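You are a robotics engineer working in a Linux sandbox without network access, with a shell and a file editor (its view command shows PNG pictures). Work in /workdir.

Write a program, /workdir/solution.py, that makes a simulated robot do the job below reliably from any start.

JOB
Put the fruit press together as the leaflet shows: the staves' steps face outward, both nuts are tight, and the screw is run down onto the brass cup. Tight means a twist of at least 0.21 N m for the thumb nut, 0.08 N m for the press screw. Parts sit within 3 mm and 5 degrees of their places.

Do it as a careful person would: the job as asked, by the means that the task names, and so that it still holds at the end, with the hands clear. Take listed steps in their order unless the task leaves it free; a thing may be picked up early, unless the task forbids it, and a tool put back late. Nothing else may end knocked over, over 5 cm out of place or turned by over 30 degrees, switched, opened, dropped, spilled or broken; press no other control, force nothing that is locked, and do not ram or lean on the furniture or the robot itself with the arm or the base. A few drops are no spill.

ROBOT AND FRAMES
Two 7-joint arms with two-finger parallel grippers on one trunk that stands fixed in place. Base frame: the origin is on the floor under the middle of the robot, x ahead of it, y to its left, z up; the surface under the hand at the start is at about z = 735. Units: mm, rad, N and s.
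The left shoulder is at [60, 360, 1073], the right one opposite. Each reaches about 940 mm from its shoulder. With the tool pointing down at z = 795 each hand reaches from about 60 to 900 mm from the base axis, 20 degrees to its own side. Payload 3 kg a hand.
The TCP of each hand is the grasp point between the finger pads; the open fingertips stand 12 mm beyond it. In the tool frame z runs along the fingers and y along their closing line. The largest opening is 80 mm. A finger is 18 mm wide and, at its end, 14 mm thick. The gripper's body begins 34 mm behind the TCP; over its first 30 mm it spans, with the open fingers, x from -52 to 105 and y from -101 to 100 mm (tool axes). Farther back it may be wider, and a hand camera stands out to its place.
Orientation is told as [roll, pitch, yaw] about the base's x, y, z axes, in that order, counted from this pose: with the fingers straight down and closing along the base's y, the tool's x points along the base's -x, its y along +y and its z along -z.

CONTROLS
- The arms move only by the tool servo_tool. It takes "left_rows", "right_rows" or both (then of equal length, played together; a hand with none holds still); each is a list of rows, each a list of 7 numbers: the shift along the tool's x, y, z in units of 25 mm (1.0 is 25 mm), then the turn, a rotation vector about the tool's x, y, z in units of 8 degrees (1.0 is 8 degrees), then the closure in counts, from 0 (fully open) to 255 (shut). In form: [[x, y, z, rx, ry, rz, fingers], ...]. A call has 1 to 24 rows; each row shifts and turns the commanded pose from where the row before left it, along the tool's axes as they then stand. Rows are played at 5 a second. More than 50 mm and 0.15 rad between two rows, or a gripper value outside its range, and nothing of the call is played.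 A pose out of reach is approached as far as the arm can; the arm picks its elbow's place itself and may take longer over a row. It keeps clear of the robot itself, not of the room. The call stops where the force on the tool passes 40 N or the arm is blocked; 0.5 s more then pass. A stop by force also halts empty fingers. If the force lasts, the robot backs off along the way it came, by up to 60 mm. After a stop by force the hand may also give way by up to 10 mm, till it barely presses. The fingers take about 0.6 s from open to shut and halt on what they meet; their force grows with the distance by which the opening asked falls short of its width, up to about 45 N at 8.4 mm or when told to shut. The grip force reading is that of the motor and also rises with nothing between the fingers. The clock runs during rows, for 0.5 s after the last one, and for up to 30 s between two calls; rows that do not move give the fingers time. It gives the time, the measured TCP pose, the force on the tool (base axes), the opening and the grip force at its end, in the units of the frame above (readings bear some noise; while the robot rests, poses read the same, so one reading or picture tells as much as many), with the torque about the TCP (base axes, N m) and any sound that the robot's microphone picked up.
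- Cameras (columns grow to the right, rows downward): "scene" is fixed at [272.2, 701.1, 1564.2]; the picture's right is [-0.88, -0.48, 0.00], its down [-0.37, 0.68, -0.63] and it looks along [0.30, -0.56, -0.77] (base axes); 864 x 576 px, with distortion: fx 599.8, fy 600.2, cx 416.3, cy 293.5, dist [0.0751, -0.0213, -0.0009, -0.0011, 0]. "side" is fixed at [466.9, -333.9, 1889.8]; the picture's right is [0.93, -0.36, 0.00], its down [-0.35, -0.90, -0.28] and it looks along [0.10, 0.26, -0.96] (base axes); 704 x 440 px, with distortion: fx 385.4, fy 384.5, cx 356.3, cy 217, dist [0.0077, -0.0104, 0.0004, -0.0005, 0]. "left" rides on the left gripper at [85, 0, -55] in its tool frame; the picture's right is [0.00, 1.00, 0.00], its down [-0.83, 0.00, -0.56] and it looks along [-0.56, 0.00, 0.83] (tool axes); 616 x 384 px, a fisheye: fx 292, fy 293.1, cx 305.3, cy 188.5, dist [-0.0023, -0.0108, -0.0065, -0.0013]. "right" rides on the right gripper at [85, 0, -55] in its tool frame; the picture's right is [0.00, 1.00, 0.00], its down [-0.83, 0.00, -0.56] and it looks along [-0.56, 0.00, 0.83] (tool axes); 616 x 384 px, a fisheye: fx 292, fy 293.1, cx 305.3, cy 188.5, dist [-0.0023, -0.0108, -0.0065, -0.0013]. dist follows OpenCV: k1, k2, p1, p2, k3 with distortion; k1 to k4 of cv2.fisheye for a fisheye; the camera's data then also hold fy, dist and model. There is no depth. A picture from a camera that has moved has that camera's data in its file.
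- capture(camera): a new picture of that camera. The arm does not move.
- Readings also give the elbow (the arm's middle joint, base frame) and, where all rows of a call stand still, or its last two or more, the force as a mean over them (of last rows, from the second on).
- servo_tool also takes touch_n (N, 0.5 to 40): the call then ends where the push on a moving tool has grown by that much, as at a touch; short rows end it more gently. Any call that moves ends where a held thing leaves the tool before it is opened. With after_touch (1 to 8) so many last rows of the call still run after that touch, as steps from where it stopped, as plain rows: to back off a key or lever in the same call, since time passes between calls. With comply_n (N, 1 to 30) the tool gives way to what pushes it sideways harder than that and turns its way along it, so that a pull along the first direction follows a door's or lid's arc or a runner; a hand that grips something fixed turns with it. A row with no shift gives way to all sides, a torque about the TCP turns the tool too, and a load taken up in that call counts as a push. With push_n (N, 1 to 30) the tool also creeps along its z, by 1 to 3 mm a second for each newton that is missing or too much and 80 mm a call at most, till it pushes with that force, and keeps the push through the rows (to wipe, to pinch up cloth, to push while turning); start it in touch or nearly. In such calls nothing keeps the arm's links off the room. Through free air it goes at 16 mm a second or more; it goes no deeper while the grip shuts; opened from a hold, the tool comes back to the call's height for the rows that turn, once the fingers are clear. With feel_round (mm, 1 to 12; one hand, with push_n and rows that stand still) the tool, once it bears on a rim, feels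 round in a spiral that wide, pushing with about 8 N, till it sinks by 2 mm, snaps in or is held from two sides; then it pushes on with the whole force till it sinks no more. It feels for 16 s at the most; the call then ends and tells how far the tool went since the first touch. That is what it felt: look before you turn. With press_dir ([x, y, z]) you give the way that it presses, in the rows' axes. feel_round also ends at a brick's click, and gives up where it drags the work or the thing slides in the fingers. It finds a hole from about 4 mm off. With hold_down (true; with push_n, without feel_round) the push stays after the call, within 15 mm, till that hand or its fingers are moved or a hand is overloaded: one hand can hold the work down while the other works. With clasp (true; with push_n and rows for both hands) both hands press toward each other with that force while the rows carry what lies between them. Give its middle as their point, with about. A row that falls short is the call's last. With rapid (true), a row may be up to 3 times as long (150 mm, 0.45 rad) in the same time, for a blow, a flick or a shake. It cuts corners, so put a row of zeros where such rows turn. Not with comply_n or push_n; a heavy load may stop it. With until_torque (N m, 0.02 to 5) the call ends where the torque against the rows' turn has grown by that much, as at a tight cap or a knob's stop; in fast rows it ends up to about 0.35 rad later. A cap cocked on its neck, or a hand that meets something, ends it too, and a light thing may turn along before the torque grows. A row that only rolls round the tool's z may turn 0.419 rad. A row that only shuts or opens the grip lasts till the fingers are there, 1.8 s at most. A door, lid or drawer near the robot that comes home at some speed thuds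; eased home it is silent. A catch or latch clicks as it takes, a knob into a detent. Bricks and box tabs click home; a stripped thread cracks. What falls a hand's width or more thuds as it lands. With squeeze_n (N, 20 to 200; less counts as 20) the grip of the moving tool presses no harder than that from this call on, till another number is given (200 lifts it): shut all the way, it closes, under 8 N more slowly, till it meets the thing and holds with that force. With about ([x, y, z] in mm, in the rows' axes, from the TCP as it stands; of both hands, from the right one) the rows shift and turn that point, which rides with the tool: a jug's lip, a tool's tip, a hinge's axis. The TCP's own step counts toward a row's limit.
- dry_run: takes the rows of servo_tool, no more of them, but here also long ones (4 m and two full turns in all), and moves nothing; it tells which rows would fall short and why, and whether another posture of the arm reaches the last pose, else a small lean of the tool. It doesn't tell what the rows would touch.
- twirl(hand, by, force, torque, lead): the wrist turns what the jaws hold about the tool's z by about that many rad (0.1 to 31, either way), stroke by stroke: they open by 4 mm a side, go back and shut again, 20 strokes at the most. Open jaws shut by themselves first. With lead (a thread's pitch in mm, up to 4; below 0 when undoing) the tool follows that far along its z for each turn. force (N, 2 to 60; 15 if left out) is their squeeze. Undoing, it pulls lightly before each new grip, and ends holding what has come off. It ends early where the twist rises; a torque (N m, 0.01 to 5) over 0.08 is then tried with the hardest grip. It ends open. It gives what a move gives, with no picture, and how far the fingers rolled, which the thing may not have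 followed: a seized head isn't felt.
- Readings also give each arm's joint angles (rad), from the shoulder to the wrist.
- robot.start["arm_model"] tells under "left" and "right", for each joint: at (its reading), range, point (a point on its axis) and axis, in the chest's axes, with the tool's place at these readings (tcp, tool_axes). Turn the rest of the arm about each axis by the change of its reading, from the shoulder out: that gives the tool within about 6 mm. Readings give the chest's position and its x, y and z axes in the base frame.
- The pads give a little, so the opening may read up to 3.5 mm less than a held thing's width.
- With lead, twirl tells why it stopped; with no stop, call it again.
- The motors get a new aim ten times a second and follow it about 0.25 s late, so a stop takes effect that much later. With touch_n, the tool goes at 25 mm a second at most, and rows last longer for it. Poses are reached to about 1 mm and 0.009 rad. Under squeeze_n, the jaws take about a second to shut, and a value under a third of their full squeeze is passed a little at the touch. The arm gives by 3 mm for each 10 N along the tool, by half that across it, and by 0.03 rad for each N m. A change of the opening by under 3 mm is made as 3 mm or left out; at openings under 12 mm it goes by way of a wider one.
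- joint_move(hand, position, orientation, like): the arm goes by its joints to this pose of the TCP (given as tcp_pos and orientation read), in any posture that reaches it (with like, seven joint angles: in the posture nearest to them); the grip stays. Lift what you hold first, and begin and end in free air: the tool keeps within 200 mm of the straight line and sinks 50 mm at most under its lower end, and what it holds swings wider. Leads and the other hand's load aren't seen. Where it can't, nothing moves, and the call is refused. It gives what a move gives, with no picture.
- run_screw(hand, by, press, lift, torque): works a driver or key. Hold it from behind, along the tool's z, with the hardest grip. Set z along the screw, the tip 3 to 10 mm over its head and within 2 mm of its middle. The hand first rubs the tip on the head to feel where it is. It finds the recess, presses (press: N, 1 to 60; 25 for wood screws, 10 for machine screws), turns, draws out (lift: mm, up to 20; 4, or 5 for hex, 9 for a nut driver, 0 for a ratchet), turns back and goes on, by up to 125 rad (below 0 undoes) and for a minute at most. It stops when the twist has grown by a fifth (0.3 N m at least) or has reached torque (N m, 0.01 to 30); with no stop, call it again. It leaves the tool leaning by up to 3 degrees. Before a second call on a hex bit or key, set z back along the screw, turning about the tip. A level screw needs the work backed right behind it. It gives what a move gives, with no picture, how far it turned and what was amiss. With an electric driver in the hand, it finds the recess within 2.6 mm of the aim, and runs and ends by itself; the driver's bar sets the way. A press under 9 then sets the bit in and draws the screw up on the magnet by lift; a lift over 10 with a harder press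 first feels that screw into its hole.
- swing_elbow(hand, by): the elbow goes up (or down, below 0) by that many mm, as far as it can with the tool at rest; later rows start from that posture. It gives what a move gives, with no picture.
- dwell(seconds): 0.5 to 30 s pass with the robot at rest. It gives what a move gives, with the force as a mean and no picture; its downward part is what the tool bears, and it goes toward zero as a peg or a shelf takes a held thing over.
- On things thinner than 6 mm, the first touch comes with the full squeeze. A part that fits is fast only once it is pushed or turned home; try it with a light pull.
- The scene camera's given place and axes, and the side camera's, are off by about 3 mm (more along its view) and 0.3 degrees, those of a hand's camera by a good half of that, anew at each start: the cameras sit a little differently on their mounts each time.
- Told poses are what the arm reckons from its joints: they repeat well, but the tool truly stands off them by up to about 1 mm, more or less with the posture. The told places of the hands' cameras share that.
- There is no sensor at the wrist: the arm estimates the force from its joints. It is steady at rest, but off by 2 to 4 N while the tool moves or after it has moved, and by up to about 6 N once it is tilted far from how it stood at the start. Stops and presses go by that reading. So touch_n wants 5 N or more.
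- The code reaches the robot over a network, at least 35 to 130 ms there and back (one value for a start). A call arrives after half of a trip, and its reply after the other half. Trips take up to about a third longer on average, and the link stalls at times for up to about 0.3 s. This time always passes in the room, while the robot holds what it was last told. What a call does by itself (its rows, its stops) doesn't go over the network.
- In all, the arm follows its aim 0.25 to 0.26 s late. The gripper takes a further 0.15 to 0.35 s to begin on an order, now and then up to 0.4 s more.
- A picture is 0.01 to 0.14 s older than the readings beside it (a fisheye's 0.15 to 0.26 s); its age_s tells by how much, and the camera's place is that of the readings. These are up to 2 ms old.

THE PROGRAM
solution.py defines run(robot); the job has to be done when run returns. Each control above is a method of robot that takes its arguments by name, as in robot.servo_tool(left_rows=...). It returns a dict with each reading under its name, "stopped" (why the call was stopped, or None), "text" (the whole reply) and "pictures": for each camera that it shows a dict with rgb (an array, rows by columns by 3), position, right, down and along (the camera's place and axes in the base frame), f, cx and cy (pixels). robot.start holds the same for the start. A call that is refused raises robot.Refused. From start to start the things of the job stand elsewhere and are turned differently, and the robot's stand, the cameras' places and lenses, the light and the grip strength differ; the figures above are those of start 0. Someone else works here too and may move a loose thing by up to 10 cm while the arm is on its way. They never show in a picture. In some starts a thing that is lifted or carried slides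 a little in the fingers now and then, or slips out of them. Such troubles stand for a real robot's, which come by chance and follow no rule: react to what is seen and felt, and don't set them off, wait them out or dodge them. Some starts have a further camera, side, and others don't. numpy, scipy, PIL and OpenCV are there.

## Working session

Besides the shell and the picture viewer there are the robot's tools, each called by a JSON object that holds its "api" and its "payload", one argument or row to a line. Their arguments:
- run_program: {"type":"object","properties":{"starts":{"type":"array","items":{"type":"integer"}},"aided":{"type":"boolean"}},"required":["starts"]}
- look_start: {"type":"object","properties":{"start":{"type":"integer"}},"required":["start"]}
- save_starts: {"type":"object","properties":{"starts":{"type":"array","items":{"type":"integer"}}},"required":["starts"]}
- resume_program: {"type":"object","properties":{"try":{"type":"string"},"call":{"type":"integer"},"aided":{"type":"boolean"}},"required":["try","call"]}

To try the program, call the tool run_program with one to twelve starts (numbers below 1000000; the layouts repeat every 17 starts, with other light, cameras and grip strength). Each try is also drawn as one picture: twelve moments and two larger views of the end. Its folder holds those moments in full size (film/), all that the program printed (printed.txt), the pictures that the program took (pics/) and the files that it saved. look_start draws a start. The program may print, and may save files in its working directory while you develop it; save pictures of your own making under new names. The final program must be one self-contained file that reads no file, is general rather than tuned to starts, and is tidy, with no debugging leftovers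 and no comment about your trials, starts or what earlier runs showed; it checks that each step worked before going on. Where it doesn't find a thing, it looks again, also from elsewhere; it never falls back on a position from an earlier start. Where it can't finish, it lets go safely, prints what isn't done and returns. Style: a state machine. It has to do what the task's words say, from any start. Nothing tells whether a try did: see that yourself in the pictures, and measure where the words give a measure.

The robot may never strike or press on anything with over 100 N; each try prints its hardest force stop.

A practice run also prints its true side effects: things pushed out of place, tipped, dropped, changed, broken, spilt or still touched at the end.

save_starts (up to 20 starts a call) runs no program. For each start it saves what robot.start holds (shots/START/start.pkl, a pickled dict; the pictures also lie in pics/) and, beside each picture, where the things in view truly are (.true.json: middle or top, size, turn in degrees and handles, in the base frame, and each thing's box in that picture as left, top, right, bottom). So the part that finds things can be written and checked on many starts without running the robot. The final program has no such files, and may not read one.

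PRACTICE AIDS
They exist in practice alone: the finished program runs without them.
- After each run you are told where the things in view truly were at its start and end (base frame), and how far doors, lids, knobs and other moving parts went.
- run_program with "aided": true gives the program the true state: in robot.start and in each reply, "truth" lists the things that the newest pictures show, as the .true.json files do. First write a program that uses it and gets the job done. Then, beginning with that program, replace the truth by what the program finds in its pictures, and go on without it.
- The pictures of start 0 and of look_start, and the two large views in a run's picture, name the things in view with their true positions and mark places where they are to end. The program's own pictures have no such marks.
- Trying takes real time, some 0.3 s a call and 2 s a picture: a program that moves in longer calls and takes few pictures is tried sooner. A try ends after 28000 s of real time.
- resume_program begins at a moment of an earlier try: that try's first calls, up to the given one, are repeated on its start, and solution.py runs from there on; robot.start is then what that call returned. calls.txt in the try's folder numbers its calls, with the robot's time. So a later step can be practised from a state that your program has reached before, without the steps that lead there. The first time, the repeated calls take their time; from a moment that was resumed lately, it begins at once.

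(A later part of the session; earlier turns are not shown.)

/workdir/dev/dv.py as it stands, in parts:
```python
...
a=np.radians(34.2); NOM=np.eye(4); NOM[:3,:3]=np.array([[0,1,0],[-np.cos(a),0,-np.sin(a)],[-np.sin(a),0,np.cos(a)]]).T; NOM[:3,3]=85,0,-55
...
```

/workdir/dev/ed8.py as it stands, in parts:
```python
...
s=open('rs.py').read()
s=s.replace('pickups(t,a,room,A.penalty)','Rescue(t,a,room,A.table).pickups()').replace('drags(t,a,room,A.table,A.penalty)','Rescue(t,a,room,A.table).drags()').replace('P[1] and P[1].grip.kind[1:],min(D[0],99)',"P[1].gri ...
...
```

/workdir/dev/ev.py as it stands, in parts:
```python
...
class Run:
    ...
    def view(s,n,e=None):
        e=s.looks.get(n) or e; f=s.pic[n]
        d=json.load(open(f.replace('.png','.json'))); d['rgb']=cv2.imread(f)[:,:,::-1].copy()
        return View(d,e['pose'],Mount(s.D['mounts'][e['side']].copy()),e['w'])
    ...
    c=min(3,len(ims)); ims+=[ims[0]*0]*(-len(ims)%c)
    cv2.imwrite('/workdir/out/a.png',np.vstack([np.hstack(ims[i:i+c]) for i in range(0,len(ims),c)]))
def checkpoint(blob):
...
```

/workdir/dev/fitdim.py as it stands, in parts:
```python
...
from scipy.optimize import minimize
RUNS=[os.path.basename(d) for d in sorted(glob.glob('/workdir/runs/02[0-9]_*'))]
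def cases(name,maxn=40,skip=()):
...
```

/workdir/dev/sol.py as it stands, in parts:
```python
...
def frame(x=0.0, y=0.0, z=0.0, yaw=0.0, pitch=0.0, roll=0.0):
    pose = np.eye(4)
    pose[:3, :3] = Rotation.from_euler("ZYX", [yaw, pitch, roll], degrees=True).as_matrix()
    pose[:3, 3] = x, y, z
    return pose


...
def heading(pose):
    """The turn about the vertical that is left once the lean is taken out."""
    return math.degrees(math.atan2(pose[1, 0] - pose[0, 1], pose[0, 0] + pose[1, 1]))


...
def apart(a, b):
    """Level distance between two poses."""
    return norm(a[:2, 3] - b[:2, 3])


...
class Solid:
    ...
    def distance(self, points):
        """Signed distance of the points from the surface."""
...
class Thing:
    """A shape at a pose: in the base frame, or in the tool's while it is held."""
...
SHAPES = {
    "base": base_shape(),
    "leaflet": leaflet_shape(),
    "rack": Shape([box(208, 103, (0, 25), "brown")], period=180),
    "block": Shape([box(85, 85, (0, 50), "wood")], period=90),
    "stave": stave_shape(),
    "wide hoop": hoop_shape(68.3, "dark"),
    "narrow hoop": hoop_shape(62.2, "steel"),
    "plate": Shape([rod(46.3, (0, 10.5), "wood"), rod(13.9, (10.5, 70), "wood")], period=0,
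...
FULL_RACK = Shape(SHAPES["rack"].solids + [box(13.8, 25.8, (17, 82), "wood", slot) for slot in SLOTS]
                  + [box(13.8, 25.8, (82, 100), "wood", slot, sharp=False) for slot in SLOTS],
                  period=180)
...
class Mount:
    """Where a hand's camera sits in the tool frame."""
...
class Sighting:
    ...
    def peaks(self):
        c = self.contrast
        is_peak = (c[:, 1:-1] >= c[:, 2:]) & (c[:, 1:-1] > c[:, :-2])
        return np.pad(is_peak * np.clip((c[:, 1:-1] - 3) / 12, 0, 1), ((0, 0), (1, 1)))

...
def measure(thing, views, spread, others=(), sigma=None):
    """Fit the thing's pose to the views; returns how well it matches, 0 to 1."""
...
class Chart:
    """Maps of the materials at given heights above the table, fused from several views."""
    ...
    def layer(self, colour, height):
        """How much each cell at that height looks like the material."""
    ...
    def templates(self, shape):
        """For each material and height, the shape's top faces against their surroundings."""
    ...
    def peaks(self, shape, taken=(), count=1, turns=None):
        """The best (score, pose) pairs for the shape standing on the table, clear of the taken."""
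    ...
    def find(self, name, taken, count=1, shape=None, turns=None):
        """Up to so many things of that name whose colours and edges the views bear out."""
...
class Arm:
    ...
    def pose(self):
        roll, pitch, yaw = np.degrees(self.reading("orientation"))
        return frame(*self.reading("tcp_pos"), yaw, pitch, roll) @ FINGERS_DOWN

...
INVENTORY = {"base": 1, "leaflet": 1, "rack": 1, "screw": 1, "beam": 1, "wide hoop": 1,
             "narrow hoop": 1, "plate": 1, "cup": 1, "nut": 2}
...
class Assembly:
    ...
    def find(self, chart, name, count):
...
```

```bash
cd /workdir/dev; cat > w1.py <<'E'
from ev import *
R=Run('029_start9')
ns=sorted(R.looks)[:24]
print(ns)
mounts={s:Mount(R.D['mounts'][s].copy()) for s in ('left','right')}
views=[R.view(n) for n in ns[:8]]
chart=Chart(views)
things=[]
A=Assembly.__new__(Assembly); A.things=things
for name,count in INVENTORY.items():
    shape=FULL_RACK if name=='rack' else SHAPES[name]
    if name in('wide hoop','narrow hoop'):
        for sc,p in chart.peaks(shape,things,3):
            t=Thing(name,shape,p); m=measure(t,views,(6,6,0,0,0,min(shape.period,6)),things)
            print('   cand',name,round(sc,2),p[:2,3],round(m,2),t.pose[:2,3].round(1))
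    A.find(chart,name,count)
for t in things: print(t.name,t.pose[:3,3].round(0),round(heading(t.pose)))
ims=[cv2.imread(R.pic[n]) for n in ns[:8] if R.looks[n]['side']=='left']
cv2.imwrite('/workdir/out/a.png',np.vstack([np.hstack(ims[:2]),np.hstack(ims[2:4])]))
E
python3 w1.py; head -60 ../runs/029_start9/log.txt | cut -c1-160 | grep -v "^  #"; cat dv.py | head -20
```

```text
[2, 3, 5, 6, 8, 9, 11, 12, 14, 15, 17, 18, 20, 21, 23, 24, 26, 27, 29, 30, 32, 33, 35, 36]
   cand wide hoop 0.27 [ 557.5 -492.5] 0.07 [ 560.  -489.1]
   cand wide hoop 0.27 [ 570.  -467.5] 0.08 [ 572.1 -459.7]
   cand wide hoop 0.27 [ 527.5 -515. ] 0.08 [ 527.8 -517.7]
   cand narrow hoop 0.35 [847.5 380. ] 0.66 [845.2 381. ]
   cand narrow hoop 0.27 [710. 395.] 0.09 [706.2 400.6]
   cand narrow hoop 0.27 [740.  437.5] 0.11 [736.1 438.8]
base [614. -22. 735.] -91
leaflet [861.   1. 735.] 4
rack [554. 231. 735.] 168
stave [642. 238. 743.] 168
stave [631. 187. 743.] 168
stave [601. 247. 743.] 168
stave [589. 196. 743.] 168
stave [559. 256. 743.] 168
stave [548. 205. 743.] 168
stave [518. 265. 743.] 168
stave [507. 214. 743.] 168
stave [477. 274. 743.] 168
stave [466. 223. 743.] 168
screw [ 694. -369.  735.] 66
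block [ 694. -369.  735.] 66
beam [ 784. -113.  735.] 98
narrow hoop [845. 381. 735.] 176
plate [ 461. -235.  735.] 0
cup [ 447. -347.  735.] 0
nut [ 501. -448.  735.] 0
nut [ 536. -347.  735.] 0
SURVEY after #0 cpu 1
SURVEY after #12 cpu 40
SURVEY after #24 cpu 46
CALIBRATE after #36 cpu 54
  mount [0.35 -0.20 -2.75 -0.14 -0.07 0.10]
  mount [-0.69 -0.34 2.86 0.04 -0.06 0.01]
   base [614.0 -22.5 734.7 -91.0]
   leaflet [861.4 1.0 735.0 3.8]
   rack [554.0 230.1 735.0 167.7]
   stave [641.4 237.9 743.0 167.4]
   stave [630.3 187.0 743.0 167.4]
   stave [600.3 246.6 743.0 168.3]
   stave [589.4 196.0 743.0 167.8]
   stave [559.3 255.5 743.0 168.0]
   stave [548.3 204.9 743.0 168.3]
   stave [518.2 264.3 743.0 167.7]
   stave [507.3 213.8 743.0 168.2]
   stave [477.1 273.0 743.0 167.5]
   stave [466.2 222.5 743.0 168.5]
   screw [694.1 -368.7 735.0 66.0]
   block [694.5 -368.8 735.0 66.0]
   beam [783.5 -113.5 735.0 98.4]
   narrow hoop [845.0 381.0 735.0 176.6]
   plate [460.7 -234.7 735.0 0.0]
   cup [447.0 -347.0 735.0 0.0]
   nut [501.4 -448.4 735.0 -11.3]
   nut [535.9 -346.9 735.0 -11.5]
   wide hoop [570.1 476.2 735.0 84.4]
CHOOSE after #47 cpu 77
===== stave left grip [-3.0 0.0 95.5 90.0 0.0 0.0] () seat [-0 -56 45 -0 -0 -90]
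REACH after #47 cpu 78
    @49 stave m0.75 [-0.2 -0.6 0.0 0.0 0.0 0.9] -> [589.6 196.6 743.0 168.7]
GRASP after #50 cpu 78
    @52 stave m0.58 [0.2 0.4 0.0 0.0 0.0 -0.9] -> [589.3 196.2 743.0 167.7]
CARRY after #53 cpu 78
ALIGN after #55 cpu 78
from sol import *
import sol, pickle, glob, json, time
from view import tile
np.set_printoptions(precision=2,suppress=True,linewidth=200)
def tool(tcp,ori):
    T=np.eye(4); T[:3,:3]=Rotation.from_euler('xyz',ori).as_matrix(); T[:3,3]=tcp; return T@FINGERS_DOWN
a=np.radians(34.2); NOM=np.eye(4); NOM[:3,:3]=np.array([[0,1,0],[-np.cos(a),0,-np.sin(a)],[-np.sin(a),0,np.cos(a)]]).T; NOM[:3,3]=85,0,-55
def campose(p):
    T=np.eye(4); u,_,v=np.linalg.svd(np.array([p['right'],p['down'],p['along']]).T); T[:3,:3]=u@v; T[:3,3]=p['position']; return T
def load(s,cal=False):
    D=pickle.load(open(glob.glob(f'/workdir/runs/01[34]_start{s}/data.pkl')[0],'rb'))
    M={h:Mount(NOM.copy()) for h in('left','right')}
    if cal:
        c=pickle.load(open('/workdir/dev/cal.pkl','rb'))[s]
        for h in M: M[h].pose=c[h]
    V=[]
    for v in D['views']:
        w=View(v['pic'],tool(v['tcp'],v['ori']),M[v['h']],v['w']); w.h=v['h']; w.tag=v['tag']; w.w=v['w']; V.append(w)
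    tr=D['truth']; tr=tr['things'] if isinstance(tr,dict) else tr
    return V,M,truth(tr)
```

View /workdir/out/a.png

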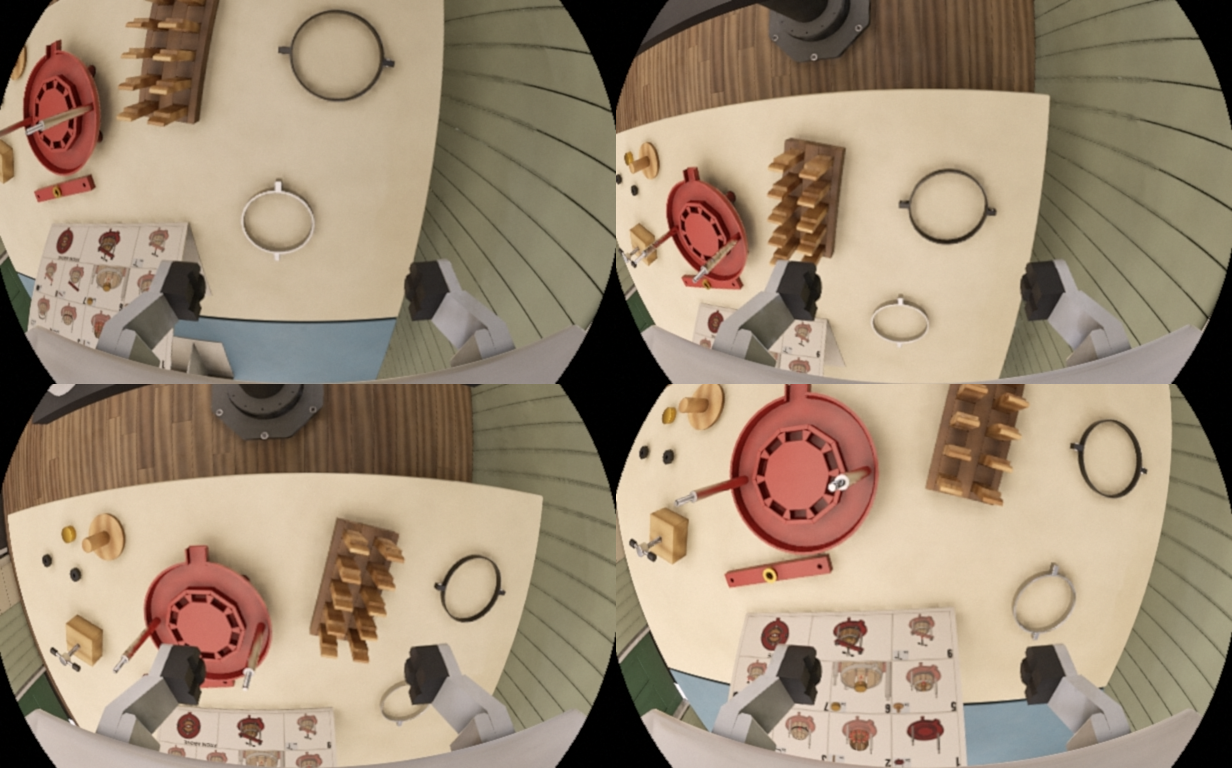

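```bash
cd /workdir/dev; cat ../src/2_shapes.py | sed -n 1,106p; cat > w2.py <<'E'
from ev import *
R=Run('029_start9')
ns=sorted(R.looks)[:24]
views=[R.view(n) for n in ns[:8]]
chart=Chart(views)
sh=SHAPES['wide hoop']
for sc,p in chart.peaks(sh,[],14): print(round(sc,2),p[:2,3],round(heading(p)))
T=chart.templates(sh); print(T.keys())
ims=[(chart.layer(*k)*255).clip(0,255).astype(np.uint8) for k in T]
cv2.imwrite('/workdir/out/a.png',np.vstack(ims))
E
python3 w2.py
```

```text
# ---------------------------------------------------------------- the things

POST = 98.0             # from the base's axis, along its x; the spout points along its -y
RING = 56.0             # the pockets' distance from the axis
FLOOR = 63.0            # heights above the table: the basket's floor
SHOULDER = 172.0        # and the posts' shoulders
POCKETS = [frame(yaw=18 + 36 * k) @ frame(x=RING, z=45) for k in range(10)]
SLOTS = [frame(42 * i, 26 * j, 8) for i in range(-2, 3) for j in (-1, 1)]
LEVEL_X = frame(pitch=90)


def base_shape():
    solids = [rod(117.7, (45, 60.9), "red", bore=113.7, sharp=False),
              rod(116, (25, 45), "red", sharp=False),
              rod(70, (45, FLOOR), "red", sharp=False),
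              box(36, (-138, -116), (38, 55), "red", sharp=False)]
    for x in (-POST, POST):
        solids += [rod(7.2, (45, SHOULDER), at=frame(x)), rod(3.9, (SHOULDER, 204), at=frame(x))]
    mouth = outline([(7.3 * a, 13.3 * b, FLOOR - 45)
                     for a, b in ((-1, -1), (1, -1), (1, 1), (-1, 1), (-1, -1))], -1, 4)
    marks = [move_edges(pocket, mouth) for pocket in POCKETS]
    return Shape(solids, np.vstack([*marks, circle(117.7, 60.9), circle(113.7, 60.9)]))


def leaflet_shape():
    board = frame(pitch=30)
    drawings = [rod(radius, (-0.5, 0), "print", board @ frame(0, y, z) @ LEVEL_X, sharp=False)
                for y, z, radius in ((-125, 52, 31), (26, 50, 27), (151, 215, 20))]
    return Shape([box((0, 5), 420, (8, 307), at=board),
                  box((0, 165), 420, (0, 5), sharp=False),
                  box((50, 130), 280, (0, 85), sharp=False), *drawings])


def stave_shape():
    """The step faces +x; the tongue is chamfered on that side."""
    profile = [(-7, 82), (-7, 100), (-2, 100), (1, 94), (1, 82)]
    marks = [outline([(x, y, z) for x, z in profile]) for y in (-12.9, 12.9)]
    marks += [line((x, -13, z), (x, 13, z)) for x, z in profile[1:]]
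    return Shape([box(13.8, 25.8, (0, 82), "wood"),
                  box((-7, 1), 25.8, (82, 94), "wood", sharp=False),
                  box((-7, -2), 25.8, (94, 100), "wood", sharp=False)], np.vstack(marks))


def hoop_shape(radius, colour):
    lugs = [box((radius, radius + 16), 9.8, (0, 16.3), colour, frame(yaw=a)) for a in (0, 180)]
    return Shape([rod(radius, (0, 16.3), colour, bore=radius - 2.4), *lugs], period=180, alone=True)


def beam_shape():
    holes = [move_edges(frame(x), circle(4.7, 18, -1)) for x in (-POST, POST)]
    return Shape([box(227.4, 29.7, (0, 18), "red"), rod(13.45, (18, 26.1), "brass", bore=7.9)],
                 np.vstack(holes), period=180, alone=True)


def nut_shape():
    """A head with twelve ribs on a narrow collar."""
    angle = np.radians(np.arange(0, 360, 5))
    rim = (14.8 + 0.55 * np.cos(12 * angle))[:, None] * np.c_[np.cos(angle), np.sin(angle)]
    along = np.roll(rim, -1, axis=0) - np.roll(rim, 1, axis=0)
    along /= norm(along, axis=1)[:, None]
    rims = [np.c_[rim, np.full(len(rim), z), along, np.zeros((len(rim), 2))] for z in (5, 16.9)]
    return Shape([rod(14.5, (5, 16.9), "dark", sharp=False), rod(8, (0, 5), sharp=False)],
                 np.vstack([*rims, circle(4.6, 16.9, -1), circle(4.6, 0)]), period=30, alone=True)


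def screw_shape():
    bar = frame(z=109) @ LEVEL_X
    return Shape([rod(5.6, (0, 99.3), "steel"), rod(11.7, (99.3, 117.8), "steel"),
                  rod(4.2, (-27, 27), at=bar), rod(7.5, (27, 44), "dark", bar),
                  rod(7.5, (-44, -27), "dark", bar)], period=180)


SHAPES = {
    "base": base_shape(),
    "leaflet": leaflet_shape(),
    "rack": Shape([box(208, 103, (0, 25), "brown")], period=180),
    "block": Shape([box(85, 85, (0, 50), "wood")], period=90),
    "stave": stave_shape(),
    "wide hoop": hoop_shape(68.3, "dark"),
    "narrow hoop": hoop_shape(62.2, "steel"),
    "plate": Shape([rod(46.3, (0, 10.5), "wood"), rod(13.9, (10.5, 70), "wood")], period=0,
                   alone=True),
    "cup": Shape([rod(17.8, (0, 17), "brass")], circle(14.4, 0), period=0, alone=True),
    "beam": beam_shape(),
    "nut": nut_shape(),
    "screw": screw_shape(),
}
FULL_RACK = Shape(SHAPES["rack"].solids + [box(13.8, 25.8, (17, 82), "wood", slot) for slot in SLOTS]
                  + [box(13.8, 25.8, (82, 100), "wood", slot, sharp=False) for slot in SLOTS],
                  period=180)


def finger_shape(opening):
    """The fingers in the tool frame, with the edges of their dark pads."""
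    solids, marks = [], []
    for side in (1, -1):
        inner, front, back = (side * (opening / 2 + d) for d in (0, 9.35, 8.0))
        solids += [box(18, sorted((inner, inner + side * 14)), (-6, 9.5), sharp=False),
                   box(20, sorted((back, inner + side * 25)), (-36, -4), sharp=False)]
        marks += [outline([(8.84, inner + side, 9.3), (8.84, front, 9.3), (8.84, front, -6)],
                          side, 1.3),
                  outline([(8.84, back, -6), (-7.9, back, -6), (-7.9, inner + side, -6)],
                          side, 1.3)]
    return Shape(solids, np.vstack(marks))


0.27 [ 557.5 -492.5] 141
0.27 [ 570.  -467.5] 163
0.27 [ 527.5 -515. ] 111
0.27 [ 500. -520.] 89
0.27 [570. 475.] 85
0.27 [ 457.5 -505. ] 52
0.26 [ 525. -420.] 82
0.26 [ 530. -380.] 67
0.26 [1037.5  395. ] 33
0.26 [1037.5  430. ] 33
0.26 [1037.5  457.5] 33
0.26 [1037.5  337.5] 148
0.26 [ 572.5 -440. ] 4
0.26 [ 552.5 -417.5] 104
dict_keys([('dark', 16), ('table', 0)])
```

View /workdir/out/a.png

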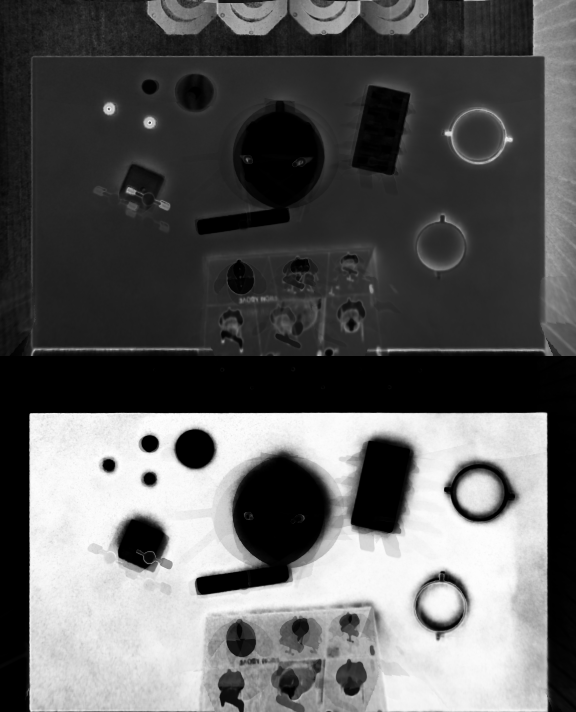

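```bash
cd /workdir/dev; cat > w3.py <<'E'
from ev import *
import sys
cv2.setNumThreads(1)
dirs=sorted(glob.glob('/workdir/runs/02[0-9]_*'))
old=Chart.templates
def variant(w):
    def templates(self,shape):
        T=old(self,shape)
        if shape.alone:
            n=len(T['table',0]); axis=(np.arange(n)-n//2)*self.CELL; x,y=np.meshgrid(axis,axis,indexing='ij')
            gap=np.min([s.distance(np.dstack([x,y,0*x+s.pose[2,3]])) for s in shape.solids if s.colour],axis=0)
            inside=gap<1
            T['table',0]=T['table',0]-w*inside/inside.sum()
        return T
    return templates
for d in dirs[int(sys.argv[1])::2]:
    try:
        R=Run(d.split('/')[-1]); ns=sorted(R.looks)
        if ns[0]!=2: continue
        things=None
        L=open(d+'/log.txt').read().split('\n'); i=[k for k,l in enumerate(L) if l.startswith('  mount')][-1]
        things=[]
        for l in L[i+1:]:
            if not l.startswith('   '): break
            name,v=l.strip().split(' ['); v=[float(x) for x in v[:-1].split()]
            things.append(Thing(name,SHAPES[name],frame(*v)))
    except Exception as e: continue
    chart=Chart([R.view(n) for n in ns[:8]])
    out=d.split('/')[-1]
    order=list(INVENTORY)
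    for name in ['beam','wide hoop','narrow hoop','plate','cup','nut']:
        taken=[t for t in things if t.name not in order or order.index(t.name)<order.index(name)]
        true=[t for t in things if t.name==name]
        out+=' |'+name[:4]
        for w in (0,0.5):
            Chart.templates=variant(w)
            P=chart.peaks(SHAPES[name],taken,4)
            good=[s for s,p in P if any(apart(p,t.pose)<10 for t in true)]; bad=[s for s,p in P if not any(apart(p,t.pose)<10 for t in true)]
            out+=' %2.0f/%2.0f'%(100*min(good) if len(good)>=len(true) else 0,100*max(bad))
    print(out,flush=True)
E
(OMP_NUM_THREADS=1 timeout 560 python3 w3.py 0 > r0.txt 2>&1 &  OMP_NUM_THREADS=1 timeout 560 python3 w3.py 1 > r1.txt 2>&1; wait); cat r0.txt r1.txt | sort
```

```text
020_start18 |beam 41/25 41/23 |wide 35/25 32/ 8 |narr 36/26 29/ 6 |plat 63/39 63/33 |cup 35/25 34/13 |nut 45/30 43/20
020_start27 |beam 42/25 42/23 |wide 33/25 33/ 9 |narr 39/27 35/ 9 |plat 60/35 60/30 |cup 40/25 39/14 |nut 45/26 44/20
020_start29 |beam 34/29 34/20 |wide 35/26 34/10 |narr 35/26 31/ 8 |plat 63/36 63/31 |cup 43/24 43/13 |nut 45/25 44/22
021_start36 |beam 52/29 52/22 |wide 39/27 37/ 9 |narr 39/27 33/ 7 |plat 66/39 66/33 |cup 47/26 47/13 |nut 49/28 46/18
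021_start37 |beam 46/28 46/21 |wide 30/26 29/ 9 |narr 38/27 32/ 7 |plat 58/32 58/28 |cup 42/25 42/13 |nut 44/25 42/18
021_start38 |beam 44/31 44/22 |wide 37/28 36/11 |narr 43/27 38/ 8 |plat 63/30 62/25 |cup 46/25 46/15 |nut 44/28 42/20
021_start40 |beam 48/31 48/21 |wide 35/26 34/ 9 |narr 44/28 38/ 8 |plat 62/35 62/30 |cup 45/24 45/15 |nut 42/25 41/20
021_start42 |beam 52/32 52/22 |wide 38/26 35/ 9 |narr 44/27 39/ 8 |plat 53/33 53/25 |cup 50/25 50/16 |nut 45/26 43/20
021_start43 |beam 41/31 41/22 |wide 33/27 32/10 |narr 41/27 36/ 8 |plat 57/33 57/28 |cup 54/25 54/15 |nut 48/27 47/16
022_start35 |beam 37/24 37/22 |wide 37/26 34/ 8 |narr 40/27 33/ 7 |plat 64/39 64/33 |cup 28/25 26/13 |nut 42/29 39/20
022_start39 |beam 44/23 44/22 |wide 38/26 35/ 9 |narr 44/27 36/ 8 |plat 60/40 60/35 |cup 40/26 39/13 |nut 41/27 37/15
022_start41 |beam 46/26 46/21 |wide 26/25 25/ 9 |narr 37/27 31/ 9 |plat 58/37 58/32 |cup 44/25 44/13 |nut 42/26 41/17
022_start44 |beam 47/26 47/24 |wide 32/25 31/11 |narr 41/26 37/ 9 |plat 53/32 53/28 |cup 40/25 40/14 |nut 43/25 42/20
022_start45 |beam 44/24 44/22 |wide 33/27 31/ 9 |narr 35/26 29/ 8 |plat 65/40 65/35 |cup 31/25 30/13 |nut 43/27 40/19
022_start46 |beam 32/25 32/19 |wide 35/26 33/ 9 |narr 33/26 27/ 6 |plat 64/37 64/31 |cup 40/25 40/13 |nut 43/25 40/20
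022_start47 |beam 49/31 49/22 |wide 34/26 33/10 |narr 37/27 33/ 8 |plat 60/39 60/34 |cup 50/25 50/14 |nut 46/29 45/17
022_start48 |beam 44/26 44/23 |wide 32/25 30/ 9 |narr 39/27 35/ 7 |plat 60/36 60/29 |cup 38/25 38/15 |nut 41/25 39/20
022_start49 |beam 44/31 44/20 |wide 33/27 32/11 |narr 43/27 39/ 8 |plat 48/31 48/29 |cup 46/25 46/15 |nut 44/26 43/16
022_start50 |beam 50/30 50/22 |wide 35/27 33/ 9 |narr 43/27 37/ 8 |plat 65/39 65/32 |cup 50/26 50/15 |nut 38/28 36/22
022_start51 |beam 50/25 50/24 |wide 37/26 36/10 |narr 42/27 38/ 8 |plat 58/35 58/27 |cup 46/25 46/15 |nut 46/26 45/22
022_start53 |beam 42/23 42/21 |wide 37/26 35/ 9 |narr 38/27 32/ 7 |plat 67/39 67/34 |cup 39/26 39/13 |nut 44/27 41/20
025_start0 |beam 52/26 52/23 |wide 36/26 35/10 |narr 41/27 37/ 8 |plat 62/36 62/29 |cup 49/25 49/14 |nut 48/27 45/22
025_start1 |beam 51/33 51/24 |wide 36/27 34/ 8 |narr 44/27 39/ 8 |plat 61/36 61/31 |cup 55/25 55/14 |nut 48/30 47/20
025_start2 |beam 52/30 52/24 |wide 35/26 34/10 |narr 41/26 36/ 7 |plat 63/37 63/31 |cup 46/25 46/14 |nut 48/25 46/19
025_start3 |beam 40/27 40/22 |wide 29/26 29/ 9 |narr 39/26 33/ 7 |plat 59/32 59/27 |cup 41/25 41/13 |nut 40/25 39/18
025_start4 |beam 43/31 43/22 |wide 32/29 32/12 |narr 43/27 37/ 8 |plat 55/30 55/25 |cup 46/25 46/15 |nut 47/28 46/22
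025_start7 |beam 48/29 48/22 |wide 34/25 32/ 9 |narr 39/27 33/ 8 |plat 64/39 64/34 |cup 48/25 48/13 |nut 43/26 41/16
026_start0 |beam 52/25 52/22 |wide 37/26 35/10 |narr 42/28 39/ 8 |plat 62/35 62/28 |cup 49/25 49/14 |nut 48/27 45/22
026_start1 |beam 50/33 50/25 |wide 36/27 34/ 8 |narr 44/27 39/ 8 |plat 61/36 61/30 |cup 55/25 55/14 |nut 47/29 46/20
026_start2 |beam 52/30 52/24 |wide 35/26 34/10 |narr 41/26 36/ 8 |plat 64/37 63/31 |cup 46/25 46/15 |nut 48/26 46/19
026_start7 |beam 48/28 48/22 |wide 34/25 31/ 9 |narr 38/27 32/ 8 |plat 64/38 64/34 |cup 48/25 48/13 |nut 43/26 41/16
027_start0 |beam 52/26 52/22 |wide 36/26 35/10 |narr 42/27 38/ 8 |plat 62/36 62/28 |cup 49/25 49/14 |nut 47/27 45/23
027_start1 |beam 51/34 51/24 |wide 36/27 35/ 9 |narr 46/27 40/ 8 |plat 61/36 61/31 |cup 55/26 55/14 |nut 48/30 46/20
027_start2 |beam 52/30 52/24 |wide 35/26 34/10 |narr 40/26 35/ 7 |plat 63/37 63/31 |cup 46/25 46/15 |nut 48/25 45/19
027_start3 |beam 40/28 40/22 |wide 28/26 28/ 9 |narr 39/26 34/ 7 |plat 59/32 59/27 |cup 41/25 41/13 |nut 40/25 38/19
027_start4 |beam 43/30 43/22 |wide 32/29 32/12 |narr 44/27 37/ 8 |plat 55/29 55/25 |cup 46/25 46/15 |nut 48/28 46/20
027_start5 |beam 53/33 53/24 |wide 38/26 36/ 9 |narr 46/26 41/ 8 |plat 61/39 61/35 |cup 57/25 57/16 |nut 43/26 42/14
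027_start7 |beam 49/29 49/22 |wide 33/25 31/ 9 |narr 39/27 32/ 8 |plat 64/38 64/34 |cup 48/25 48/13 |nut 43/26 41/16
```

```bash
cd /workdir; cat src/6_plans.py; cat dev/sub.py; grep -n -E "@|!!!|=====|FORCED|No hand" runs/029_start2/log.txt | tail -22 | cut -c1-200
```

```text
# ---------------------------------------------------------------- the leaflet's steps

@dataclass(eq=False)
class Grip:
    """A way to hold a part: the tool's pose in the part's frame."""
    pose: np.ndarray
    approach: np.ndarray    # the same before the fingers close and turn the part into line
    cost: float = 0.0
    kind: tuple = ()        # shared by grips that are likely to fail alike

    @property
    def upright(self):
        return self.pose[2, 2] < -0.999 and norm(self.pose[:2, 3]) < 0.1


def pinches(x, y, floor, yaw=0, tilts=(0, 10, -10, 20, -20, 30, -30), cost=0.0, weight=1.0, roll=0):
    """Grips whose pads cover the point x, y and whose tips come down to the floor's height."""
    grips = []
    for tilt in tilts:
        height = floor + 6 * math.cos(math.radians(tilt)) + 9 * math.sin(math.radians(abs(tilt)))
        pads = hand_frame(x, y, height, yaw, tilt)
        grips.append(Grip(pads @ frame(z=-6), pads @ frame(roll=roll) @ frame(z=-6),
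                          cost + weight * (tilt / 20) ** 2))
    return grips


def stave_grips():
    return [grip for yaw in (90, -90) for y in (0, -3.5, 3.5)
            for grip in pinches(-3, y, 83.5, yaw, (0, 10, -10, 20, -20, 30), abs(y) / 7)]


def hoop_grips(radius):
    """By a lug, the hand leaning outward."""
    grips = []
    for tilt in (0, 10, 20, 30, 38):
        x = radius + 2 + 9 * math.cos(math.radians(tilt)) + 6 * math.sin(math.radians(tilt))
        grips += pinches(x, 0, 2, 0, [tilt], 0, 0.5) + pinches(x, 0, 2, 180, [-tilt], 1, 0.5)
    return grips


def low_grips(highest):
    """For a low round part; those that are high or off its middle serve in tight places."""
    return pinches(0, 0, 2, weight=3) + [
        grip for x in (0, -5) for grip in pinches(x, 0, highest, 0, (0, 6, 12, 15, 22), 5 - x)]


def beam_grips():
    """By its sides, or else by its bush."""
    return ([grip for x in (0, -25, 25, -50, 50) for roll in (0, 9, -9) for grip in
             pinches(x, 0, 7.5 if roll else 5, cost=(x / 25) ** 2 + abs(roll) / 2, roll=roll)]
            + [grip for yaw in range(15, 180, 15) for grip in pinches(0, 0, 17.5, yaw, cost=10)])


@dataclass
class Step:
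    """One kind of part and where it goes."""
    name: str
    host: str           # the thing that takes it
    seats: list         # its poses in the host's frame
    depth: float        # how far above its seat it begins to go in
    width: float        # of the place where it is held
    grips: list
    thread: float = 0.0     # how much of that depth it is screwed down
    play: float = 16.0      # how much wider than the part the fingers open

    @property
    def opening(self):
        return self.width + self.play

    def __post_init__(self):
        room = Room([Thing(self.name, SHAPES[self.name], np.eye(4))])
        self.grips = [grip for grip in self.grips
                      if room.gaps(apply(grip.approach, PALM), 8).min() > 5
                      and room.gaps((grip.pose @ CAMERA)[None, :3, 3], 40).min() > 36]


STEPS = [
    Step("stave", "base", POCKETS, 18, 8, stave_grips()),
    Step("wide hoop", "base", [frame(z=FLOOR, yaw=90)], 82, 9.8, hoop_grips(68.3)),
    Step("narrow hoop", "base", [frame(z=127, yaw=90)], 18, 9.8, hoop_grips(62.2)),
    Step("plate", "base", [frame(z=FLOOR)], 82, 27.2, pinches(0, 0, 53)),
    Step("cup", "plate", [frame(z=59.5)], 12.5, 35.6, low_grips(8)),
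    Step("beam", "base", [frame(z=SHOULDER)], 32, 29.8, beam_grips()),
    Step("nut", "base", [frame(x, z=190) for x in (-POST, POST)], 14.5, 30.5, low_grips(8), 7.5),
    Step("screw", "beam", [frame(z=-32)], 58, 23.4, pinches(0, 0, 100, weight=20), 21),
]
TABLETOP = Thing("table", Shape([]), np.eye(4))


@dataclass
class Plan:
    """Which arm takes which part where, and how it holds it."""
    step: Step
    arm: Arm
    part: Thing
    grip: Grip
    host: Thing
    seat: np.ndarray    # the part's pose to be, in the host's frame
    passing: bool = False       # whether the part is only picked up for the other hand
    dragging: bool = False      # whether it is only slid along, under the shut fingers
    tries: int = 0

    @property
    def target(self):
        return self.host.pose @ self.seat

    @property
    def putting_back(self):
        return self.host is TABLETOP and not self.passing

    def take_up(self):
        """From now on the part is the arm's load."""
        shape = self.part.shape.moved(inv(self.grip.pose))
        self.arm.load = Thing(self.part.name, shape, np.eye(4), held=True)

    def reversed(self, room, table):
        """The plan that puts the part back where it stood; one that had fallen, in the open."""
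        seat = self.clear_place(room, table) if self.part.strayed else self.part.pose
        return Plan(replace(self.step, depth=52, thread=0), self.arm, self.part, self.grip,
                    TABLETOP, seat)

    def clear_place(self, room, table):
        """A pose for the part, leaning as it did, just above a free spot that both hands reach."""
        points, fingers = surface(self.part.shape.solids, 8), finger_points(self.step.opening)
        bottom = at_height(self.part.middle, apply(self.part.pose, points)[:, 2].min())
        rated = []
        for x, y in itertools.product(*(np.arange(low + 75, high - 75, 30) for low, high in table)):
            far = math.hypot(x - self.arm.shoulder[0], abs(y) + abs(self.arm.shoulder[1]))
            effort = (max(0, far - 680) / 30) ** 2 - room.free(frame(x, y, TABLE + 10)) / 8
            for yaw in range(0, 360, 45) if far < 900 else []:
                seat = frame(x, y, TABLE + 12, yaw) @ inv(bottom) @ self.part.pose
                crowded = 25 - room.gaps(apply(seat, points) - 10 * UP, 25).min()
                rated.append((effort + crowded + self.arm.cost(seat @ self.grip.pose, fingers, room),
                              seat))
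        return min(rated, key=first)[1]


def make_plan(step, parts, host, things, arms, penalty):
    """The easiest of the moves that bring all the parts to the step's seats, or None.

    The penalty is a further cost for an arm and a grip.
    """
    turns = [frame(yaw=yaw) for yaw in np.arange(0, 360, SHAPES[step.name].period or 10)]
    fingers = finger_points(step.opening)
    options = list(itertools.product(arms, step.grips))
    picks, puts = [], []
    for part in parts:
        room = Room([thing for thing in things if thing is not part])
        picks.append([[arm.cost(part.pose @ turn @ grip.approach, fingers, room) for turn in turns]
                      for arm, grip in options])
    room = Room([thing for thing in things if [thing] != parts])
    for seat in step.seats:
        puts.append([[arm.cost(host.pose @ seat @ turn @ grip.pose, fingers, room)
                      for turn in turns] for arm, grip in options])
    total = (np.min(picks, axis=2)[:, None] + np.min(puts, axis=2)[None]
             + [grip.cost + penalty(arm, grip) for arm, grip in options])
    best = total.min(axis=2)
    i, j = min(zip(*linear_sum_assignment(np.minimum(best, 1000))), key=lambda pair: best[pair])
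    if best[i, j] == math.inf:
        return None
    k = np.argmin(total[i, j])
    arm, grip = options[k]
    parts[i].pose = parts[i].pose @ turns[np.argmin(picks[i][k])]
    return Plan(step, arm, parts[i], grip, host, step.seats[j] @ turns[np.argmin(puts[j][k])])


def all_round(width, *heights):
    return [(width, [frame(z=z, yaw=yaw) for yaw in range(0, 180, 10)]) for z in heights]


# Where a fallen part may be held, best first: its width there, and frames whose y runs across it.
HOLDS = {
    "stave": [(width, [frame(z=z, yaw=yaw)]) for z in (40, 25, 55, 10, 68, 78)
              for width, yaw in ((25.8, 0), (13.8, 90))],
    "plate": all_round(27.2, 30),
    "cup": all_round(35.6, 8.5),
    "beam": [(width, [frame(x, z=9, roll=roll) for x in (-70, 70)])
             for width, roll in ((29.8, 0), (18, 90))],
    "nut": all_round(30.5, 11),
    "screw": all_round(11.2, 62, 48, 34),
}
EASY, HARD = 10, 70     # the most that a rescue may cost while it can wait, and once it can't


class Rescue:
    """The ways in which an arm can get at a part that has fallen over or lies in a corner."""

    def __init__(self, part, arm, room, table):
        self.part, self.arm, self.room, self.table = part, arm, room, table

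    def holds(self, skews=(0, 16, -16, 32, -32), tilts=(0, 12, -12, 25, -25, 38), backs=(5, 7.5, 10)):
        """The steps that pick the part up, with the fingers coming so far askew to it."""
        part = self.part
        hands = [(hand_frame(yaw=yaw, tilt=tilt) @ frame(z=-back), (tilt / 20) ** 2 + (back - 5) / 2)
                 for yaw, tilt, back in itertools.product((0, 180), tilts, backs)]
        for rank, (width, places) in enumerate(HOLDS[part.name]):
            for place, skew in itertools.product(places, skews):
                (x, y, z), point = (part.pose @ place)[:3, 1], (part.pose @ place)[:3, 3]
                yaw, slope = np.degrees([math.atan2(-x, y), math.atan2(z, math.hypot(x, y))])
                if abs(slope) < 21:
                    level = inv(part.pose) @ frame(*point, yaw, roll=slope)
                    askew, angle = level @ frame(yaw=skew), math.radians(abs(skew))
                    effort = rank / 3 + (slope / 8) ** 2 + abs(skew) / 6
                    grips = [Grip(level @ hand, askew @ hand, effort + cost, (part.name, rank, skew))
                             for hand, cost in hands]
                    play = 16 + width / math.cos(angle) + 18 * math.tan(angle) - width
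                    yield Step(part.name, TABLETOP.name, [], 52, width, grips, play=play)

    def rate(self, steps, pose):
        """The (cost, step, grip) triples for the part at that pose, the easiest first."""
        rated = []
        for step in steps:
            fingers = finger_points(step.opening)
            rated += [(self.arm.cost(pose @ grip.approach, fingers, self.room) + grip.cost, step, grip)
                      for grip in step.grips]
        return sorted(rated, key=first) or [(math.inf, None, None)]

    def pickups(self):
        """The (cost, plan) pairs that pick the part up for the other hand."""
        for cost, step, grip in self.rate(self.holds(), self.part.pose)[:40]:
            yield cost, Plan(step, self.arm, self.part, grip, TABLETOP, self.part.pose, passing=True)

    def ways_out(self):
        """The (cost, shift) pairs that slide the part to where it is easy to pick up."""
        part, holds = self.part, list(self.holds([0], (0, 25, -25), [10]))[:6]
        points = surface(part.solids(), 10) + 2 * UP
        for yaw in range(0, 360, 10) if self.rate(holds, part.pose)[0][0] > EASY else []:
            for length in range(40, 300, 40):
                way = length * frame(yaw=yaw)[:3, 0]
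                edge = ((shifted(part.middle, way)[:2, 3, None] - self.table) * (1, -1)).min()
                swept = points + np.linspace(0, way, length // 4)[:, None]
                rubbing = (self.room.depths(swept) > 0).any(axis=0).mean()
                if edge < 35 or rubbing > 0.4:
                    break
                then = self.rate(holds, shifted(part.pose, 0.8 * way))[0][0]
                if then < EASY:
                    risk = max(0, 80 - edge) / 10 + (points[:, 2].min() - TABLE) / 4
                    yield then + risk + 20 * rubbing + length / 100, way
                    break

    def fingertips(self):
        """The step that sets the tips of the shut fingers on the part."""
        part, grips = self.part, []
        points = surface(part.solids(), 4)
        for spot in {tuple((part.pose @ places[0])[:2, 3].round()) for _, places in HOLDS[part.name]}:
            top = points[norm(points[:, :2] - spot, axis=1) < 8, 2].max(initial=TABLE)
            for yaw, tilt in itertools.product(range(0, 360, 15), (0, 12, -12, 25, -25)):
                pose = hand_frame(*spot, top, yaw, tilt) @ frame(8 * np.sign(tilt), 0, -12)
                pose = inv(part.pose) @ pose
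                grips.append(Grip(pose, pose, (tilt / 20) ** 2, (part.name, "drag", yaw // 45)))
        return Step(part.name, TABLETOP.name, [], 0, 0, grips, play=0)

    def drags(self):
        """The (cost, plan) pairs that slide the part out of a corner."""
        part, fingers = self.part, finger_points(0)
        starts = [entry for entry in self.rate([self.fingertips()], part.pose) if entry[0] < HARD]
        ways = sorted(self.ways_out(), key=first)[:12] if starts else []
        for _, step, grip in starts[:16]:
            for effort, way in ways:
                worst = max(self.arm.cost(shifted(part.pose @ grip.pose, shift), fingers, self.room)
                            for shift in np.linspace(0, way, int(norm(way) / 12)))
                plan = Plan(step, self.arm, part, grip, TABLETOP, shifted(part.pose, way), dragging=True)
                yield EASY + effort + grip.cost + worst / 2, plan


def sub(path, old, new, count=1):
    path='/workdir/src/'+path; s=open(path).read(); assert old in s, (path, old); open(path,'w').write(s.replace(old,new,count))
def between(path, a, b, new):
    path='/workdir/src/'+path; s=open(path).read(); i=s.index(a); j=s.index(b,i) if b else len(s); open(path,'w').write(s[:i]+new+s[j:])
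240:    @175 stave m0.76 [-0.0 -0.2 0.2 -0.5 0.3 0.2] -> [625.9 -104.8 780.5 -135.7]
242:===== stave right grip [-3.0 1.0 96.9 -90.0 -0.0 -10.0] () seat [33 45 45 0 0 54]
245:    @177 stave m0.76 [-0.8 0.2 0.0 0.0 0.0 0.4] -> [586.2 176.7 743.0 -178.9]
248:    @180 stave m0.77 [0.2 -1.1 0.0 0.0 0.0 -0.1] -> [586.0 177.8 743.0 -179.0]
256:    @187 stave(held) m0.72 [-0.6 -0.0 -0.4 0.4 0.3 0.2] -> [-0.6 -0.0 -0.4 0.4 0.3 0.2]
257:    @187 base m0.84 [0.1 0.4 0.4 0.0 0.0 -0.0] -> [666.6 -65.4 735.2 -10.0]
264:    @192 stave m0.79 [-1.2 -0.3 -0.3 0.0 0.3 0.3] -> [707.0 -26.6 780.2 44.6]
266:===== stave right grip [-3.0 4.5 96.9 -90.0 -0.0 -10.0] () seat [-53 -17 45 -0 -0 -162]
269:    @194 stave m0.79 [-0.3 -1.3 0.0 0.0 0.0 0.5] -> [628.3 178.1 743.0 -179.3]
272:    @197 stave m0.76 [-0.3 0.2 0.0 0.0 0.0 0.2] -> [628.6 177.9 743.0 -179.1]
279:    @203 stave(held) m0.67 [0.1 -0.0 -0.0 0.1 -0.2 -0.1] -> [0.1 -0.0 -0.0 0.1 -0.2 -0.1]
280:    @203 base m0.71 [-0.1 0.1 -0.0 0.0 0.0 0.0] -> [666.5 -65.3 735.2 -10.0]
287:    @208 stave m0.64 [0.6 0.1 0.4 -0.6 -0.5 -0.0] -> [610.6 -72.6 780.5 -172.0]
289:===== stave left grip [-3.0 -2.1 97.9 90.0 -0.0 -20.0] () seat [33 -45 45 0 0 -54]
293:    @211 stave m0.60 [-0.1 0.3 0.0 0.0 0.0 0.5] -> [670.1 177.2 743.0 -179.1]
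296:    @214 stave m0.69 [0.3 -0.8 0.0 0.0 0.0 0.1] -> [669.8 178.0 743.0 -179.0]
304:    @221 stave(held) m0.76 [0.6 -0.1 0.2 -0.3 -0.5 -0.2] -> [0.6 -0.1 0.2 -0.3 -0.5 -0.2]
305:    @221 base m0.81 [-0.3 0.1 -0.0 0.0 0.0 -0.1] -> [666.3 -65.1 735.1 -10.1]
311:  !!! the stave did not go in
318:    @230 stave(held) m0.73 [-0.6 0.0 -1.6 -0.2 1.7 0.2] -> [0.0 -0.0 -1.4 -0.6 1.2 0.0]
319:    @230 base m0.80 [-0.2 -0.0 0.1 0.0 0.0 -0.1] -> [666.1 -65.1 735.2 -10.2]
326:    @235 stave m0.72 [-0.5 -0.0 -0.0 0.1 -0.1 0.0] -> [690.3 -115.4 779.9 -64.3]
```

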